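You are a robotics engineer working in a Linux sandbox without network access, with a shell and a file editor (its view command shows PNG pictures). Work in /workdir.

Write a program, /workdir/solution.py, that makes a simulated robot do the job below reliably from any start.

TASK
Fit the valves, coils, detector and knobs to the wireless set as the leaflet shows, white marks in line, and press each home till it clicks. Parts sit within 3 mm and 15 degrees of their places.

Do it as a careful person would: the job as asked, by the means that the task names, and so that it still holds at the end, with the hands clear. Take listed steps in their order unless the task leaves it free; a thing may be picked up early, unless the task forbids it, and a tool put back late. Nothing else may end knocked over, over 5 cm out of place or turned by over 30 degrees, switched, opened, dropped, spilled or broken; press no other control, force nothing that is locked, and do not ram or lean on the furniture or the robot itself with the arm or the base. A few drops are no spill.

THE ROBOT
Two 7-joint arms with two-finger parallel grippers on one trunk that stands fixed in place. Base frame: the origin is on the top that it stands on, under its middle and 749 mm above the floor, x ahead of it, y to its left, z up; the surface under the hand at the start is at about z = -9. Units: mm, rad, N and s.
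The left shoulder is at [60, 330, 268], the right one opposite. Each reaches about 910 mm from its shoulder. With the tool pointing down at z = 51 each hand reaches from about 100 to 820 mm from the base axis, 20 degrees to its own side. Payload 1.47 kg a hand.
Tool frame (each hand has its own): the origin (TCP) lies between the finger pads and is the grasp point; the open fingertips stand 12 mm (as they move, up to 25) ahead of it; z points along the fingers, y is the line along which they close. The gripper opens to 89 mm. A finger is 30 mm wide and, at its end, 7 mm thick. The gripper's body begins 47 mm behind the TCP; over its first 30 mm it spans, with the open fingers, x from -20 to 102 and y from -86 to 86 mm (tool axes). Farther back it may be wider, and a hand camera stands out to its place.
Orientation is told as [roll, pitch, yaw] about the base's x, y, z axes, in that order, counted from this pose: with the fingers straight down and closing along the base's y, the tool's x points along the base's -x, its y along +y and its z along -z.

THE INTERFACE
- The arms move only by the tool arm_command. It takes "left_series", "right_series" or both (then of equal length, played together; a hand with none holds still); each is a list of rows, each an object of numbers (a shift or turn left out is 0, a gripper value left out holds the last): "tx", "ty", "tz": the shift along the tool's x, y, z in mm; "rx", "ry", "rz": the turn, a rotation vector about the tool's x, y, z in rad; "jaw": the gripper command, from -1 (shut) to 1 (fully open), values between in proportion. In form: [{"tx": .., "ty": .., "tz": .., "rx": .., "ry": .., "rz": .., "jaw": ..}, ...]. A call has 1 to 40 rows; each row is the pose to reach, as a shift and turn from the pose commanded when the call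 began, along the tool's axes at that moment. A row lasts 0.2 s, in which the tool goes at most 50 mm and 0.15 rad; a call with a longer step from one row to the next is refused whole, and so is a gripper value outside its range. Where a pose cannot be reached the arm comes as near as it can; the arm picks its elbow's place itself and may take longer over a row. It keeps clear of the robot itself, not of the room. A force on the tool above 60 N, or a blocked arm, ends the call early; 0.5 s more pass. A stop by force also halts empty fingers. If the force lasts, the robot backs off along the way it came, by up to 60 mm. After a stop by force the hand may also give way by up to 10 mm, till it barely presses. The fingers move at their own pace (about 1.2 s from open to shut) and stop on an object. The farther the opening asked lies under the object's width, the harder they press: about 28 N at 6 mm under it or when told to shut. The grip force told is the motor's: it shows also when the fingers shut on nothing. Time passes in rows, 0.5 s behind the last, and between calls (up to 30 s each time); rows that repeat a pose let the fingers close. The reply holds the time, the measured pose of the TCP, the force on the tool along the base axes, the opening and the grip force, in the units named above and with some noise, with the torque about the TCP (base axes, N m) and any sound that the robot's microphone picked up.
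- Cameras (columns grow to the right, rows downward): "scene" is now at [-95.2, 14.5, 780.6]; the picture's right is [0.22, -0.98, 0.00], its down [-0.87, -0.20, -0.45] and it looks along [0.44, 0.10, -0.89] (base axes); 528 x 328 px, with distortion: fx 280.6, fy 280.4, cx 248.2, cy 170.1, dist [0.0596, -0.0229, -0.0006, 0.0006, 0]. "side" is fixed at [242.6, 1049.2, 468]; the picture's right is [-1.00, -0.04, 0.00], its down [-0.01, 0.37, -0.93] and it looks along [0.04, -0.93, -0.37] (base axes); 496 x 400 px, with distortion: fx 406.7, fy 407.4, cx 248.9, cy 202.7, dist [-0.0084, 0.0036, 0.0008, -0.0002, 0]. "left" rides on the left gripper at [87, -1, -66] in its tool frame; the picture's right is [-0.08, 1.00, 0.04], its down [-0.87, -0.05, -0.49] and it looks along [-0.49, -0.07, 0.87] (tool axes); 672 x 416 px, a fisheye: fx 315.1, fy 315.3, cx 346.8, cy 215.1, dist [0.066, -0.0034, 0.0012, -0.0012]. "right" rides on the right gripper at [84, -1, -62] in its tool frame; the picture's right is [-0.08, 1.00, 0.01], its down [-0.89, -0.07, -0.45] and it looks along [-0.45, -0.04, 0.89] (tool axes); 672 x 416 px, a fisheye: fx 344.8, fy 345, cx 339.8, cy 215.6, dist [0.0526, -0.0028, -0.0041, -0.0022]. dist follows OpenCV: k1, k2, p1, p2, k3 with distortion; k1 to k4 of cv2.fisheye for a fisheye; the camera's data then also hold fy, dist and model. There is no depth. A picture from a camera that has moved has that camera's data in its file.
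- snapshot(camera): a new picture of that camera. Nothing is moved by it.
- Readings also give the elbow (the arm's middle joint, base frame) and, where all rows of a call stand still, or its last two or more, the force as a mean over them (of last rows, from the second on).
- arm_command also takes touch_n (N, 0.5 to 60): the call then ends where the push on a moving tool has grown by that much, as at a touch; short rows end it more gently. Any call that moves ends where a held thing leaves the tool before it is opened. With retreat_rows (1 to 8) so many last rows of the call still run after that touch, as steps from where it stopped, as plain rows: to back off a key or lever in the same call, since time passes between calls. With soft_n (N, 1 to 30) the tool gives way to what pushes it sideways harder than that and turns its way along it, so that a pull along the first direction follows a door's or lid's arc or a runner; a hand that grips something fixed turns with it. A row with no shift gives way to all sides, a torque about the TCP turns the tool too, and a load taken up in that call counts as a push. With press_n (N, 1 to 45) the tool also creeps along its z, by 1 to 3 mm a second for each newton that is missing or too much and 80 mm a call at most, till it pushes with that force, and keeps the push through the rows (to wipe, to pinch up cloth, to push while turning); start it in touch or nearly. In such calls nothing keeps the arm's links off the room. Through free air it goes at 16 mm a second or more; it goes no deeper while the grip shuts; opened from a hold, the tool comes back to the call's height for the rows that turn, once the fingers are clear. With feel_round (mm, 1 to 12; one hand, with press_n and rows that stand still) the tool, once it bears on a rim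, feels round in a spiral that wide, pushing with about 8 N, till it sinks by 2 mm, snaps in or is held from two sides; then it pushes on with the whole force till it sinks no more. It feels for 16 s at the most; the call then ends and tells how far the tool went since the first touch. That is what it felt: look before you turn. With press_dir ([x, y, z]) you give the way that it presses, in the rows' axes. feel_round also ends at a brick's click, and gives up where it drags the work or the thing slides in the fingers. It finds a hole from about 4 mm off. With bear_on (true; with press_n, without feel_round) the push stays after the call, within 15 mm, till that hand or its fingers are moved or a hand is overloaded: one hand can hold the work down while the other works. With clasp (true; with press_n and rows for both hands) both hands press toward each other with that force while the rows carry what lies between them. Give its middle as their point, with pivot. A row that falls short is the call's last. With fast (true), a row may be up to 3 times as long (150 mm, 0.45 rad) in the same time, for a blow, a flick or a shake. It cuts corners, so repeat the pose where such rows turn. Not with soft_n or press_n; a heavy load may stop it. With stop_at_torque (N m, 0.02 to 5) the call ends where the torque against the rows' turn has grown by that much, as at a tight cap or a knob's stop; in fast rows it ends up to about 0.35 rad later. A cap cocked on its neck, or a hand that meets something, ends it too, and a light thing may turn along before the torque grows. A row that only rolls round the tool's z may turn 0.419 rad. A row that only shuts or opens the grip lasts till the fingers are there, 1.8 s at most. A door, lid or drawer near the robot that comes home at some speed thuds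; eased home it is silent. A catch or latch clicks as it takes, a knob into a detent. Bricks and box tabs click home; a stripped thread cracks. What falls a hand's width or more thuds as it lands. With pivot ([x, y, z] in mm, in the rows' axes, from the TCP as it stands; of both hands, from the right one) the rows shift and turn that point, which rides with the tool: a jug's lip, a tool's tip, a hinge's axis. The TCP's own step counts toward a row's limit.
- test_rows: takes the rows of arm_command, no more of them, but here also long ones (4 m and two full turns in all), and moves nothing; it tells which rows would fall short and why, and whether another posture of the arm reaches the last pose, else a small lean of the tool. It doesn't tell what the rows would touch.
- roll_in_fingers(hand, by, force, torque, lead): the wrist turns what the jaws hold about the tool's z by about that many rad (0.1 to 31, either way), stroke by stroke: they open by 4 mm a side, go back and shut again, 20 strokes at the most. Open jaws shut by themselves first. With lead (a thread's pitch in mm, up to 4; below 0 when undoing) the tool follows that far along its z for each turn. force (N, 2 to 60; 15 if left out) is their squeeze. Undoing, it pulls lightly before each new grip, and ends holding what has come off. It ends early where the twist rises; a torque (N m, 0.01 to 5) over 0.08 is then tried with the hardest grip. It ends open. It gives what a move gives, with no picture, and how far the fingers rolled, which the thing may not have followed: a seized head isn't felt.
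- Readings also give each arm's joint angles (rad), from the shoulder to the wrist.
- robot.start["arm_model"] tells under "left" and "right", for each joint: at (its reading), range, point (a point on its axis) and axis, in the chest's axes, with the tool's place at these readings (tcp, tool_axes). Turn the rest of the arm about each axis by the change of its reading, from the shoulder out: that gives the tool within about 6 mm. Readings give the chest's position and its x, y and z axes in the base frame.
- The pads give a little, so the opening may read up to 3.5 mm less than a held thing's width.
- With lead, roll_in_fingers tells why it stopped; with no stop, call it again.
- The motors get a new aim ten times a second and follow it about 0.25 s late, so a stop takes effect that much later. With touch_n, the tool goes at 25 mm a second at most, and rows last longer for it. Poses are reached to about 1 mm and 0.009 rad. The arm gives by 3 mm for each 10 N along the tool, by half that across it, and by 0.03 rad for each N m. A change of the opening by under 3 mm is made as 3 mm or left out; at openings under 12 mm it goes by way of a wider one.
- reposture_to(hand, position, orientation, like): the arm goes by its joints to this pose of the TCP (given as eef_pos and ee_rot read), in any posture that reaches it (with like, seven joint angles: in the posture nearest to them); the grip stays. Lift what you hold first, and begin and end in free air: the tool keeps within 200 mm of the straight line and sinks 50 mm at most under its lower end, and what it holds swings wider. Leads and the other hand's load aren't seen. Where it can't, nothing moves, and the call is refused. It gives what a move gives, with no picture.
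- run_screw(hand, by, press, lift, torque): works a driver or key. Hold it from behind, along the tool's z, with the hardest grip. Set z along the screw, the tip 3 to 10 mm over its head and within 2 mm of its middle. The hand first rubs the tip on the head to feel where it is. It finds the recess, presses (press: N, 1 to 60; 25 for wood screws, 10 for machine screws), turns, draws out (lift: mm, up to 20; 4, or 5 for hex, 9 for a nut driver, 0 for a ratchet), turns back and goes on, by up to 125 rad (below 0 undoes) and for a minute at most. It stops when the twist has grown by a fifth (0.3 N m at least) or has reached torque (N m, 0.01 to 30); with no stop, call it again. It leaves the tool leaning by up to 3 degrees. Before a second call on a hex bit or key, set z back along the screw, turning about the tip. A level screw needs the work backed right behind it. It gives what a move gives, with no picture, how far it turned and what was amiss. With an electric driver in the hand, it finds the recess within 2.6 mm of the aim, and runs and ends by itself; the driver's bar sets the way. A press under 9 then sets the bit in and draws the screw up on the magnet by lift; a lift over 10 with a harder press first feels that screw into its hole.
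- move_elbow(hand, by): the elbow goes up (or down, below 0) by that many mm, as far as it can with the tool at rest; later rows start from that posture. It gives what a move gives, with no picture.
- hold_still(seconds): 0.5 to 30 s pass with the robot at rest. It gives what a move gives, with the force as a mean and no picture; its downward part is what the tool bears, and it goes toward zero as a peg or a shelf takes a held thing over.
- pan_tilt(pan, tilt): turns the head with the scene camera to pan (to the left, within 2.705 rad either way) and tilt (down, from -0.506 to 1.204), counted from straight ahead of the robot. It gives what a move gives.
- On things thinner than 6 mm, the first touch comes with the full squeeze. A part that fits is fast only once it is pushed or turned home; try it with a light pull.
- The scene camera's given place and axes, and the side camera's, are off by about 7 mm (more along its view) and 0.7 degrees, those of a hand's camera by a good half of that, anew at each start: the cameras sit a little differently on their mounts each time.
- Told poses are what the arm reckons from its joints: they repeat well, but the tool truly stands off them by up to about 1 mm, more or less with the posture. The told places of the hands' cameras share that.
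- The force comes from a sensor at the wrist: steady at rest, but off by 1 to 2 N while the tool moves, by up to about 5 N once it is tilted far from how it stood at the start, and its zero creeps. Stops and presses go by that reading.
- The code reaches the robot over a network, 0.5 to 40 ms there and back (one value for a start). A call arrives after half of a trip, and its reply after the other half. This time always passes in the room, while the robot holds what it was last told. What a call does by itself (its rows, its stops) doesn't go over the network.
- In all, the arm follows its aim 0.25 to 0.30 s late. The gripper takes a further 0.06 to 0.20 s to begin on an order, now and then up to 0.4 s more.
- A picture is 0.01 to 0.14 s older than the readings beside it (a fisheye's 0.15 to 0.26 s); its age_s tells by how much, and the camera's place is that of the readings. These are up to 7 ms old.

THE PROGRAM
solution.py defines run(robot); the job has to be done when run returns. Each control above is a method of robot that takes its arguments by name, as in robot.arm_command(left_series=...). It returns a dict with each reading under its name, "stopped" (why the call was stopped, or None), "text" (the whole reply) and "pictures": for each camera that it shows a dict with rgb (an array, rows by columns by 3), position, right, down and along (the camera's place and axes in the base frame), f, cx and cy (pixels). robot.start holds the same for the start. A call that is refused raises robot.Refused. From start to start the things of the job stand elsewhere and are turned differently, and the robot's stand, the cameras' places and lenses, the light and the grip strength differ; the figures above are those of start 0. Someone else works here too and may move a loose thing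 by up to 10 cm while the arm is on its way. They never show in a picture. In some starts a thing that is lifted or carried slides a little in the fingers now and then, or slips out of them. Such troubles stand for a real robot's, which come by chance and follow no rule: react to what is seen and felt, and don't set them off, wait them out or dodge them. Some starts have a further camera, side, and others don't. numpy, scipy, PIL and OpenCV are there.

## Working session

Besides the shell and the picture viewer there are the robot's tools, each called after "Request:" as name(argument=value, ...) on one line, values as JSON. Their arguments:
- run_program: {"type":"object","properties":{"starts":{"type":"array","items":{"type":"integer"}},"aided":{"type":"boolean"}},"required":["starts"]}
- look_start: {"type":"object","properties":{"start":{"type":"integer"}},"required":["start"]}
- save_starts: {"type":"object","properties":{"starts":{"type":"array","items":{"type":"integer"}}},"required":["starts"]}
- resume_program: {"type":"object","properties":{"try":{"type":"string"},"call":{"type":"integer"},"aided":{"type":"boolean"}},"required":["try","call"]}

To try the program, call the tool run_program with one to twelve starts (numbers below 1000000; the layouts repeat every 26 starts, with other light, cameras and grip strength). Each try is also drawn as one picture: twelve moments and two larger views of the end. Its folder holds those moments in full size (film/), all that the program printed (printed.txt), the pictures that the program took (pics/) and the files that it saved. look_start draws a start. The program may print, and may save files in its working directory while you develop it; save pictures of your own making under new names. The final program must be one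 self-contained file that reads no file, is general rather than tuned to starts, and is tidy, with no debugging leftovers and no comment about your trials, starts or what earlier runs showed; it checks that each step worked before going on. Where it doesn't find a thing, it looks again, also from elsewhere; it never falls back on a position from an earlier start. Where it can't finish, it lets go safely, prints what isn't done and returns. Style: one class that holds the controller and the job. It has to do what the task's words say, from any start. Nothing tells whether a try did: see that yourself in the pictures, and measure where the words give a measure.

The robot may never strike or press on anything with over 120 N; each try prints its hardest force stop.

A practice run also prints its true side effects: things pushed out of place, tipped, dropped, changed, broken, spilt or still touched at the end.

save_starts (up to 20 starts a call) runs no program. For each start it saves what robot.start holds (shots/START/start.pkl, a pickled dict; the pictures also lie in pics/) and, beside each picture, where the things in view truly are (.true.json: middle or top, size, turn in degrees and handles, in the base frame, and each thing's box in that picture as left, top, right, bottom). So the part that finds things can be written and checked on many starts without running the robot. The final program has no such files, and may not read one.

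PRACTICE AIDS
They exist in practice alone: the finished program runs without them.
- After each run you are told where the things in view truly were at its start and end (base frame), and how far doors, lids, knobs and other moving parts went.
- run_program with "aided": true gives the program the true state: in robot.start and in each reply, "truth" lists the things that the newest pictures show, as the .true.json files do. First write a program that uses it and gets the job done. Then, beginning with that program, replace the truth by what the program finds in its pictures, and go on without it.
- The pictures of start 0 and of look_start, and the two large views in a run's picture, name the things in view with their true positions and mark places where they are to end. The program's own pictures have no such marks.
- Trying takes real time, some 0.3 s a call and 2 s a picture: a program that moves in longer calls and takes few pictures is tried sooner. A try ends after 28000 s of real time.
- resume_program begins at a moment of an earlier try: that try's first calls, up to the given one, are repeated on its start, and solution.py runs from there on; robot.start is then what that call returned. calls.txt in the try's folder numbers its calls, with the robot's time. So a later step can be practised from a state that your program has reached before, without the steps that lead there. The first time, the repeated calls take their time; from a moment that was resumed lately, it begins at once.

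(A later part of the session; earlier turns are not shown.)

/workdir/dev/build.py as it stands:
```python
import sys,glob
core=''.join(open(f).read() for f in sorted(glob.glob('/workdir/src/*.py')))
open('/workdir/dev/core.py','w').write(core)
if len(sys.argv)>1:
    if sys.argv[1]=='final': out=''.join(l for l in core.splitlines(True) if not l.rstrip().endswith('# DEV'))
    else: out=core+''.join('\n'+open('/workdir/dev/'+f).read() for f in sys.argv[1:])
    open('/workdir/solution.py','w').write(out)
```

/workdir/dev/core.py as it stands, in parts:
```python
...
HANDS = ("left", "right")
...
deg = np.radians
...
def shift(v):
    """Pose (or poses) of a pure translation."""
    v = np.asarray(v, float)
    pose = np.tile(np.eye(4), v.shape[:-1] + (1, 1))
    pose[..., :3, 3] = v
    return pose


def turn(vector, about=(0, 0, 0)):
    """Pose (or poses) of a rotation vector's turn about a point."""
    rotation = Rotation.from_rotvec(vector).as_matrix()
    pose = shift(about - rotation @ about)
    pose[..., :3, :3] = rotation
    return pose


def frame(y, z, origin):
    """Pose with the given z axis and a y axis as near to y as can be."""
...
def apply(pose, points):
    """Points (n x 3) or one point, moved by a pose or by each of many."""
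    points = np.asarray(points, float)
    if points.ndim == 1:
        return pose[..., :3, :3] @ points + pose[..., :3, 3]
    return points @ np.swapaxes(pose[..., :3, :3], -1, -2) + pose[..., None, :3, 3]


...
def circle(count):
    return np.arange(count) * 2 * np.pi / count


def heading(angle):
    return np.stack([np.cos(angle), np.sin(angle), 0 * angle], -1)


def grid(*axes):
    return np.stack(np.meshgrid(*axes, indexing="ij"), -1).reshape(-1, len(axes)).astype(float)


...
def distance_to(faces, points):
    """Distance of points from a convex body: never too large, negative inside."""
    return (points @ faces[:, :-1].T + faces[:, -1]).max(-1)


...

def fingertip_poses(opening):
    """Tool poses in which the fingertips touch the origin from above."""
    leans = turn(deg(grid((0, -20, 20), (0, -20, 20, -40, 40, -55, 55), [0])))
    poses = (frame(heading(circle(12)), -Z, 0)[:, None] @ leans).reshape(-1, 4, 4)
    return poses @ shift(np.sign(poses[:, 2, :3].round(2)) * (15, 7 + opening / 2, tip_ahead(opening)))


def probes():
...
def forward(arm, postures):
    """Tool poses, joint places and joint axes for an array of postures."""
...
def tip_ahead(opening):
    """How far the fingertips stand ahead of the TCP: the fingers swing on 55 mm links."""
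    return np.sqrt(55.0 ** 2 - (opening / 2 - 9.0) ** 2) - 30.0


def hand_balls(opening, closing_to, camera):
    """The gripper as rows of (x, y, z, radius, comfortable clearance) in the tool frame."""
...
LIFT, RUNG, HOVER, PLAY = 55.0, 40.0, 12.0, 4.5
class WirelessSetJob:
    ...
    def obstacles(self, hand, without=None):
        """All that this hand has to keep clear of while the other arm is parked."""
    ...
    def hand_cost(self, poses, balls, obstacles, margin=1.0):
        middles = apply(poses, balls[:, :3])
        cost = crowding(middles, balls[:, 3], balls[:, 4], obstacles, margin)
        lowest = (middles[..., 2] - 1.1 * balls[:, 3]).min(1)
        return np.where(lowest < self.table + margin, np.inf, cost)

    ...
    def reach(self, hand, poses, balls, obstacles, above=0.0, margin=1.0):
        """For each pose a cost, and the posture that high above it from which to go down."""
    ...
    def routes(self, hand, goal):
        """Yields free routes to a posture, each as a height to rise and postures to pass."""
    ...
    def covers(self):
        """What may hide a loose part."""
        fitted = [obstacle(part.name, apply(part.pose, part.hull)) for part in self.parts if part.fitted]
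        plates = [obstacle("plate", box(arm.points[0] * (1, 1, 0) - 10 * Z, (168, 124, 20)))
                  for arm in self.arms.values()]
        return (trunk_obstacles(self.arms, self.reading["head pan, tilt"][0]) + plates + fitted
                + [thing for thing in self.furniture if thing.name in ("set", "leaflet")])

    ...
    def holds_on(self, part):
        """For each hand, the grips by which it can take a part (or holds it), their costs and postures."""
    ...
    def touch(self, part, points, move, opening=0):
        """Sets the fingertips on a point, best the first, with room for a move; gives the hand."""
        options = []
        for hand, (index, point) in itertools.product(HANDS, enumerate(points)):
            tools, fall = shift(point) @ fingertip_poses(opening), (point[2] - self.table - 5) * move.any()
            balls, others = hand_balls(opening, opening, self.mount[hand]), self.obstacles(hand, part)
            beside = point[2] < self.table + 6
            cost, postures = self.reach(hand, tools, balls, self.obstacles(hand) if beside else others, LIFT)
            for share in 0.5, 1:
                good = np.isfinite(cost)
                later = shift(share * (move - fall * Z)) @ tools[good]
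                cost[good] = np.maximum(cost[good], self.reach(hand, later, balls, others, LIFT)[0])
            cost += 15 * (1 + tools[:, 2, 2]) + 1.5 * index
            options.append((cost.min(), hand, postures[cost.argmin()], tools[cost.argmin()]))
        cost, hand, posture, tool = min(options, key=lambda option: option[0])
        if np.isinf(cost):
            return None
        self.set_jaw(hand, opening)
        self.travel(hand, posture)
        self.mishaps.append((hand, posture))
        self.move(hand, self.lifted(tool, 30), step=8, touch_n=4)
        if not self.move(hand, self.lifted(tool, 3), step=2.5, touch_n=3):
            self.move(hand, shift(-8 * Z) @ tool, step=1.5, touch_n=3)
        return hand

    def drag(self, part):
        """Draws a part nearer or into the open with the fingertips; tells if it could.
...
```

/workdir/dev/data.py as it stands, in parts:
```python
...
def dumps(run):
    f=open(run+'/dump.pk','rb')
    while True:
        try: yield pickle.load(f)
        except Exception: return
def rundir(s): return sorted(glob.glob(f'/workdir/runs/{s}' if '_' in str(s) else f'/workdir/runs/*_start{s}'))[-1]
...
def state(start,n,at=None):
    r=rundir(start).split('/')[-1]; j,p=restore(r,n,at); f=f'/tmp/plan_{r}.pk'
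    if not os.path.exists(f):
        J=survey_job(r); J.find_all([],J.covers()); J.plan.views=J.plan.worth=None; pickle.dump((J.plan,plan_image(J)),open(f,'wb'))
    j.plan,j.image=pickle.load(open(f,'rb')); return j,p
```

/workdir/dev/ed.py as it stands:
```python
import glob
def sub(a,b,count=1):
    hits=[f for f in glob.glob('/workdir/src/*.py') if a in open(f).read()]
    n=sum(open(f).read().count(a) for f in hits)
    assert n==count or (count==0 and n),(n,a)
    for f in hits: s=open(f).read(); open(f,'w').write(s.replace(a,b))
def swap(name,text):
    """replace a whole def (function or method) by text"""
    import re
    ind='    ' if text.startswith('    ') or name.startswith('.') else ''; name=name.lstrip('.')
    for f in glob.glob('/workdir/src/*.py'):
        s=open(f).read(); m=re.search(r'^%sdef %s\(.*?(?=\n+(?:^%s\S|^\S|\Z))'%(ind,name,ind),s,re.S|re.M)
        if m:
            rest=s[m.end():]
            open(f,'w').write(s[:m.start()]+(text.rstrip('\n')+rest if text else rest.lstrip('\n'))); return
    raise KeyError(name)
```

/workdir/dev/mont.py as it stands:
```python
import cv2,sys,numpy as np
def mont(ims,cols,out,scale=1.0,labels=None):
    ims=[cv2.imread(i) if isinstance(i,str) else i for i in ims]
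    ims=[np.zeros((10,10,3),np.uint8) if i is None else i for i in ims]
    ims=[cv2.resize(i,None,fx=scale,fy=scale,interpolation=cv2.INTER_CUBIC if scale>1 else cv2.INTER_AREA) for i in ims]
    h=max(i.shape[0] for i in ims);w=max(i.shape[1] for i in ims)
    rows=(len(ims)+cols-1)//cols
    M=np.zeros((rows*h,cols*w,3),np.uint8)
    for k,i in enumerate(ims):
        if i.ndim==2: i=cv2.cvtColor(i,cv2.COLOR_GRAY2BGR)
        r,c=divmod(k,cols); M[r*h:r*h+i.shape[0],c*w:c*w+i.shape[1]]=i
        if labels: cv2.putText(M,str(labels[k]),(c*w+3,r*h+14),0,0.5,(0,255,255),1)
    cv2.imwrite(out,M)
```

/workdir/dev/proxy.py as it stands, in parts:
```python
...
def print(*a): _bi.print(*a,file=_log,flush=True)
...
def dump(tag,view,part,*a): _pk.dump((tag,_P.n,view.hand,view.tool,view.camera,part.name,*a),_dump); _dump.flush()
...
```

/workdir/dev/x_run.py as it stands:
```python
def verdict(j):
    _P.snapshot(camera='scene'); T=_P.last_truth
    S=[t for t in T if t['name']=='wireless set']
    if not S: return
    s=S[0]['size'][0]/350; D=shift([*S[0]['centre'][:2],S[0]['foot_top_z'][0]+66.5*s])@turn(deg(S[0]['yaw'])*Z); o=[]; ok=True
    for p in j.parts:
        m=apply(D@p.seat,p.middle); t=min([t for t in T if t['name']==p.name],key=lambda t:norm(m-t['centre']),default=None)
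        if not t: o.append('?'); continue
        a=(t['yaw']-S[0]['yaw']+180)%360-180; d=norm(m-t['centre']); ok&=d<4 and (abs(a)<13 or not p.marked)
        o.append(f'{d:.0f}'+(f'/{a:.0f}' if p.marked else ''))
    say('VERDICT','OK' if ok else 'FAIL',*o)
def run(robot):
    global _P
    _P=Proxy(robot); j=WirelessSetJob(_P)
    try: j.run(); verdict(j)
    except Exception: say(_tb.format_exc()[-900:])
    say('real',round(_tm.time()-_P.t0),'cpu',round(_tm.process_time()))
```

View /workdir/v/a.png

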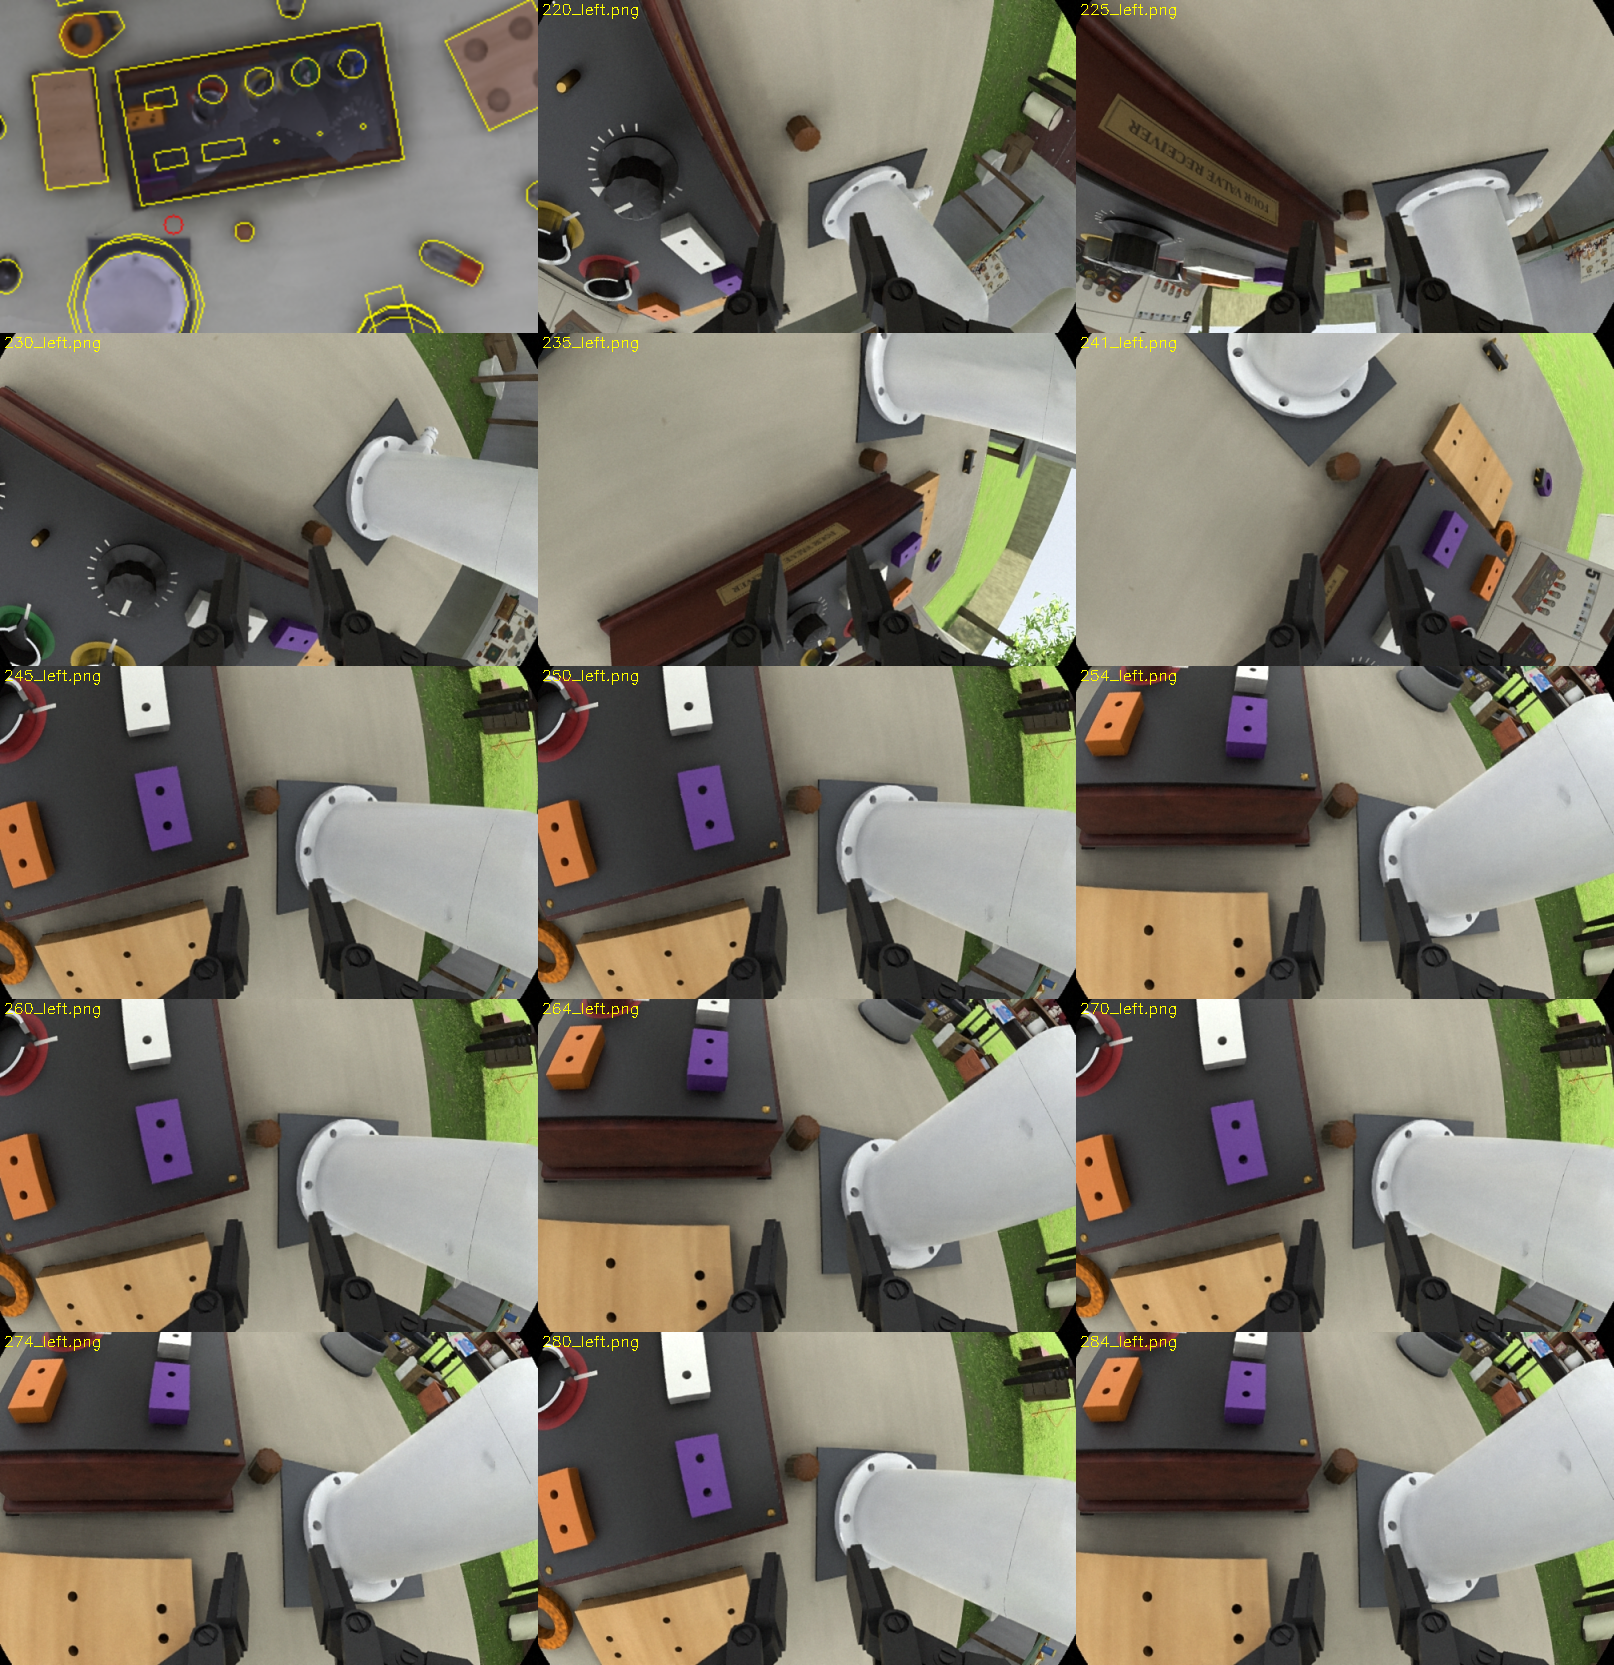

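```bash
cd /workdir/dev; cat > tmp.py <<'E'
from data import *
j,p=state(392,150)
for q in j.parts[:2]: q.fitted=True; q.pose=j.deck@q.seat
p=j.parts[2]
p.pose=shift(np.r_[160,283,0]-apply(p.pose,p.middle)*(1,1,0))@p.pose
def fp(opening,ax,ay,n):
    G=grid(ax,ay,[0]); leans = turn(deg(G))
    poses = (frame(heading(circle(n)), -Z, 0)[:, None] @ leans).reshape(-1, 4, 4)
    return poses @ shift(np.sign(poses[:, 2, :3].round(2)) * (15, 7 + opening / 2, tip_ahead(opening))),np.c_[np.repeat(np.degrees(circle(n)),len(G)),np.tile(G[:,:2],(n,1))]
top=np.r_[160,283,j.table+22.5]
for pt in top,top+(-4,-6,0),np.r_[160,305,j.table+5],np.r_[160,305,j.table+15]:
  for args in [((0,-20,20),(0,-20,20,-40,40,-55,55),12),(range(-40,41,10),range(-60,61,10),36)]:
    P,G=fp(0,*args); T=shift(pt)@P
    for hand in HANDS:
        b=hand_balls(0,0,j.mount[hand]); O=j.obstacles(hand,p)
        hc=j.hand_cost(T,b,O); c0,_=j.reach(hand,T,b,O); c,_=j.reach(hand,T,b,O,LIFT)
        print(pt.round(),len(T),hand,np.isfinite(hc).sum(),np.isfinite(c0).sum(),np.isfinite(c).sum(),G[c.argmin()],c.min())
# slack of best
P,G=fp(0,range(-40,41,5),range(-60,61,5),36); T=shift(top)@P; b=hand_balls(0,0,j.mount['left']); M=apply(T,b[:,:3]); O=j.obstacles('left',p)
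S=np.array([(distance_to(o.faces,M)-b[:,3]).min(1) for o in O]); s=S.min(0)
for i in np.argsort(-s)[:10]: print(G[i],round(s[i],1),[(O[k].name,round(S[k,i],1)) for k in np.argsort(S[:,i])[:2]])
E
OMP_NUM_THREADS=1 python3 tmp.py
```

```text
[160. 283.  20.] 252 left 1 1 1 [330.  20.  55.] 3.519899335681049
[160. 283.  20.] 252 right 0 0 0 [0. 0. 0.] inf
[160. 283.  20.] 4212 left 35 32 32 [200.  30. -40.] 1.4136123338804523
[160. 283.  20.] 4212 right 1 0 0 [  0. -40. -60.] inf
[156. 277.  20.] 252 left 0 0 0 [0. 0. 0.] inf
[156. 277.  20.] 252 right 0 0 0 [0. 0. 0.] inf
[156. 277.  20.] 4212 left 71 67 67 [340.  10.  50.] 0.37875905187608216
[156. 277.  20.] 4212 right 4 2 0 [  0. -40. -60.] inf
[160. 305.   3.] 252 left 0 0 0 [0. 0. 0.] inf
[160. 305.   3.] 252 right 0 0 0 [0. 0. 0.] inf
[160. 305.   3.] 4212 left 0 0 0 [  0. -40. -60.] inf
[160. 305.   3.] 4212 right 0 0 0 [  0. -40. -60.] inf
[160. 305.  13.] 252 left 0 0 0 [0. 0. 0.] inf
[160. 305.  13.] 252 right 0 0 0 [0. 0. 0.] inf
[160. 305.  13.] 4212 left 0 0 0 [  0. -40. -60.] inf
[160. 305.  13.] 4212 right 0 0 0 [  0. -40. -60.] inf
[270.  30.   0.] 6.9 [('left', np.float64(6.9)), ('set', np.float64(7.6))]
[ 90. -40.   0.] 6.2 [('left', np.float64(6.2)), ('set', np.float64(11.7))]
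[100. -30.   0.] 5.9 [('set', np.float64(5.9)), ('left', np.float64(6.5))]
[280.  30.   0.] 5.9 [('set', np.float64(5.9)), ('left', np.float64(6.5))]
[140. -25. -50.] 5.7 [('set', np.float64(5.7)), ('left', np.float64(6.8))]
[320.  25.  50.] 5.7 [('set', np.float64(5.7)), ('left', np.float64(6.8))]
[200.  30. -40.] 5.6 [('left', np.float64(5.6)), ('set', np.float64(6.9))]
[200.  30. -45.] 5.6 [('set', np.float64(5.6)), ('left', np.float64(6.5))]
[160. -10. -55.] 4.9 [('set', np.float64(4.9)), ('left', np.float64(5.7))]
[340.  10.  55.] 4.9 [('set', np.float64(4.9)), ('left', np.float64(5.7))]
```

```bash
cd /workdir/dev; nproc; cat > tcorner.py <<'E'
from data import *
import collections
d=collections.defaultdict(list)
for f in sorted(glob.glob('/workdir/runs/02[3-8]*/dump.pk')):
    r=f.split('/')[-2]; d[int(r.split('start')[1])%26].append(r)
class Go(Exception): pass
def stop(*a,**k): raise Go(a)
def job(k):
    r=d[k][-1]; n=[x for x in dumps(rundir(r)) if x[0]=='keep'][0][1]
    j,_=state(r,n); j.set_jaw=stop; return j
def setup(j,i,P0):
    for m,q in enumerate(j.parts):
        q.fitted=m<i; q.pose=j.deck@q.seat if m<i else P0[m]
def status(j,p):
    p.missed_at=[]
    H=j.holds_on(p); best=min([h[2].min() for h in H],default=np.inf)
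    if np.isfinite(best): return 'take'
    for _ in range(2):
        p.missed_at.append(apply(p.pose,p.middle))
        try: j.drag(p)
        except Go: return 'drag'
    return 'none'
def one(k):
    j=job(k); R=np.random.default_rng(k); P0=[q.pose for q in j.parts]; out=[]
    for i,p in enumerate(j.parts):
        if P0[i] is None or apply(P0[i],p.hull)[:,2].min()>j.table+3 or p.kind=='valve' and P0[i][2,2]>.9: continue
        for _ in range(8):
            setup(j,i,P0); p.pose=shift(heading(R.uniform(0,7))*R.uniform(50,100))@P0[i]; h=apply(p.pose,p.hull)
            O=[o for o in j.obstacles('left',p)+j.covers() if o.low[2]<30 ]
            if min(distance_to(o.faces,np.r_[h,h.mean(0)[None]]).min() for o in O)<2 or distance_to(j.top,h[:,:2]).max()>-10: continue
            out.append((k,i,status(j,p),p.pose))
    return out
if __name__=='__main__':
    with Pool(4) as P: O=sum(P.map(one,sorted(d),1),[])
    pickle.dump(O,open('/tmp/corner.pk','wb'))
    print(collections.Counter(o[2] for o in O))
    for k,i,s,pose in O:
        if s=='none': print(k,i,pose[:2,3].round(),round(pose[2,2],1))
E
time OMP_NUM_THREADS=1 timeout 570 python3 tcorner.py 2>&1 | tail -70
```

```text
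2
Counter({'take': 1303, 'drag': 73, 'none': 10})
10 8 [917. 151.] 0.1
10 8 [904.  30.] 0.1
10 8 [928. 106.] 0.1
10 9 [ 992. -230.] 0.1
10 9 [ 917. -228.] 0.1
10 9 [ 952. -189.] 0.1
10 9 [ 951. -218.] 0.1
10 9 [ 989. -272.] 0.1
11 3 [ 982. -390.] -0.0
11 3 [ 998. -346.] -0.0
real	8m58.440s
user	15m20.427s
sys	0m9.723s
```

```bash
cd /workdir/dev; cat > tmp.py <<'E'
from ed import *
swap("fingertip_poses",'''def fingertip_poses(opening):
    """Tool poses in which the fingertips touch the origin from above: plain ones, then odd ones for corners."""
    plain = grid(circle(12), deg([0, -20, 20]), deg([0, -20, 20, -40, 40, -55, 55]), [0])
    angles = np.r_[plain, np.random.default_rng(0).uniform(-1, 1, (2500, 4)) * deg([180, 40, 58, 0])]
    poses = frame(heading(angles[:, 0]), -Z, 0) @ turn(angles[:, 1:])
    return poses @ shift(np.sign(poses[:, 2, :3].round(2)) * (15, 7 + opening / 2, tip_ahead(opening)))
''')
sub('''            beside = point[2] < self.table + 6
            cost, postures = self.reach(hand, tools, balls, self.obstacles(hand) if beside else others, LIFT)
''','''            around = self.obstacles(hand) if point[2] < self.table + 6 else others
            tools = tools[np.argsort(np.isinf(self.hand_cost(tools, balls, around)), kind="stable")[:260]]
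            cost, postures = self.reach(hand, tools, balls, around, LIFT)
''')
E
python3 tmp.py; python3 build.py proxy.py x_run.py; cat > tmp.py <<'E'
from data import *
class Go(Exception): pass
def stop(hand,q): raise Go(hand,forward(j.arms[hand],q[None])[0][0].round(2), next(j.routes(hand,q),None) is not None)
j,p=state(392,150)
for q in j.parts[:2]: q.fitted=True; q.pose=j.deck@q.seat
p=j.parts[2]
j.set_jaw=lambda *a:None; j.travel=stop
j.reading['left_gripper_width']=0
for xy in (160,283),(160,300),(158,330):
    p.pose=shift(np.r_[xy,0]-apply(p.pose,p.middle)*(1,1,0))@p.pose; p.missed_at=[]
    for k in range(2):
        t=time.time(); p.missed_at.append(apply(p.pose,p.middle))
        try: print(j.drag(p))
        except Go as e: print('goes',e)
        print(time.time()-t)
import resource; print(resource.getrusage(0).ru_maxrss)
E
OMP_NUM_THREADS=1 python3 tmp.py
```

```text
goes ('left', array([[  0.81,   0.55,   0.21, 167.2 ],
       [  0.27,  -0.67,   0.7 , 230.56],
       [  0.52,  -0.51,  -0.69,  85.99],
       [  0.  ,   0.  ,   0.  ,   1.  ]]), True)
31.212008476257324
goes ('left', array([[  0.62,   0.76,   0.17, 163.88],
       [  0.37,  -0.47,   0.8 , 270.09],
       [  0.69,  -0.44,  -0.57, 102.72],
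       [  0.  ,   0.  ,   0.  ,   1.  ]]), True)
4.365015268325806
False
50.87807011604309
False
16.66496181488037
goes ('left', array([[  0.23,  -0.84,  -0.48, 168.65],
       [ -0.78,   0.13,  -0.61, 380.72],
       [  0.58,   0.52,  -0.63,  85.55],
       [  0.  ,   0.  ,   0.  ,   1.  ]]), True)
29.081939697265625
goes ('left', array([[  0.23,  -0.84,  -0.48, 179.82],
       [ -0.78,   0.13,  -0.61, 334.43],
       [  0.58,   0.52,  -0.63, 102.92],
       [  0.  ,   0.  ,   0.  ,   1.  ]]), True)
4.587763071060181
272136
```

```bash
cd /workdir; mkdir -p bak/s4; cp src/* bak/s4/; df -h /workdir | tail -1; tail -5 solution.py
```

```text
/dev/vda        252G   19G   63G  23% /
    global _P
    _P=Proxy(robot); j=WirelessSetJob(_P)
    try: j.run(); verdict(j)
    except Exception: say(_tb.format_exc()[-900:])
    say('real',round(_tm.time()-_P.t0),'cpu',round(_tm.process_time()))
```

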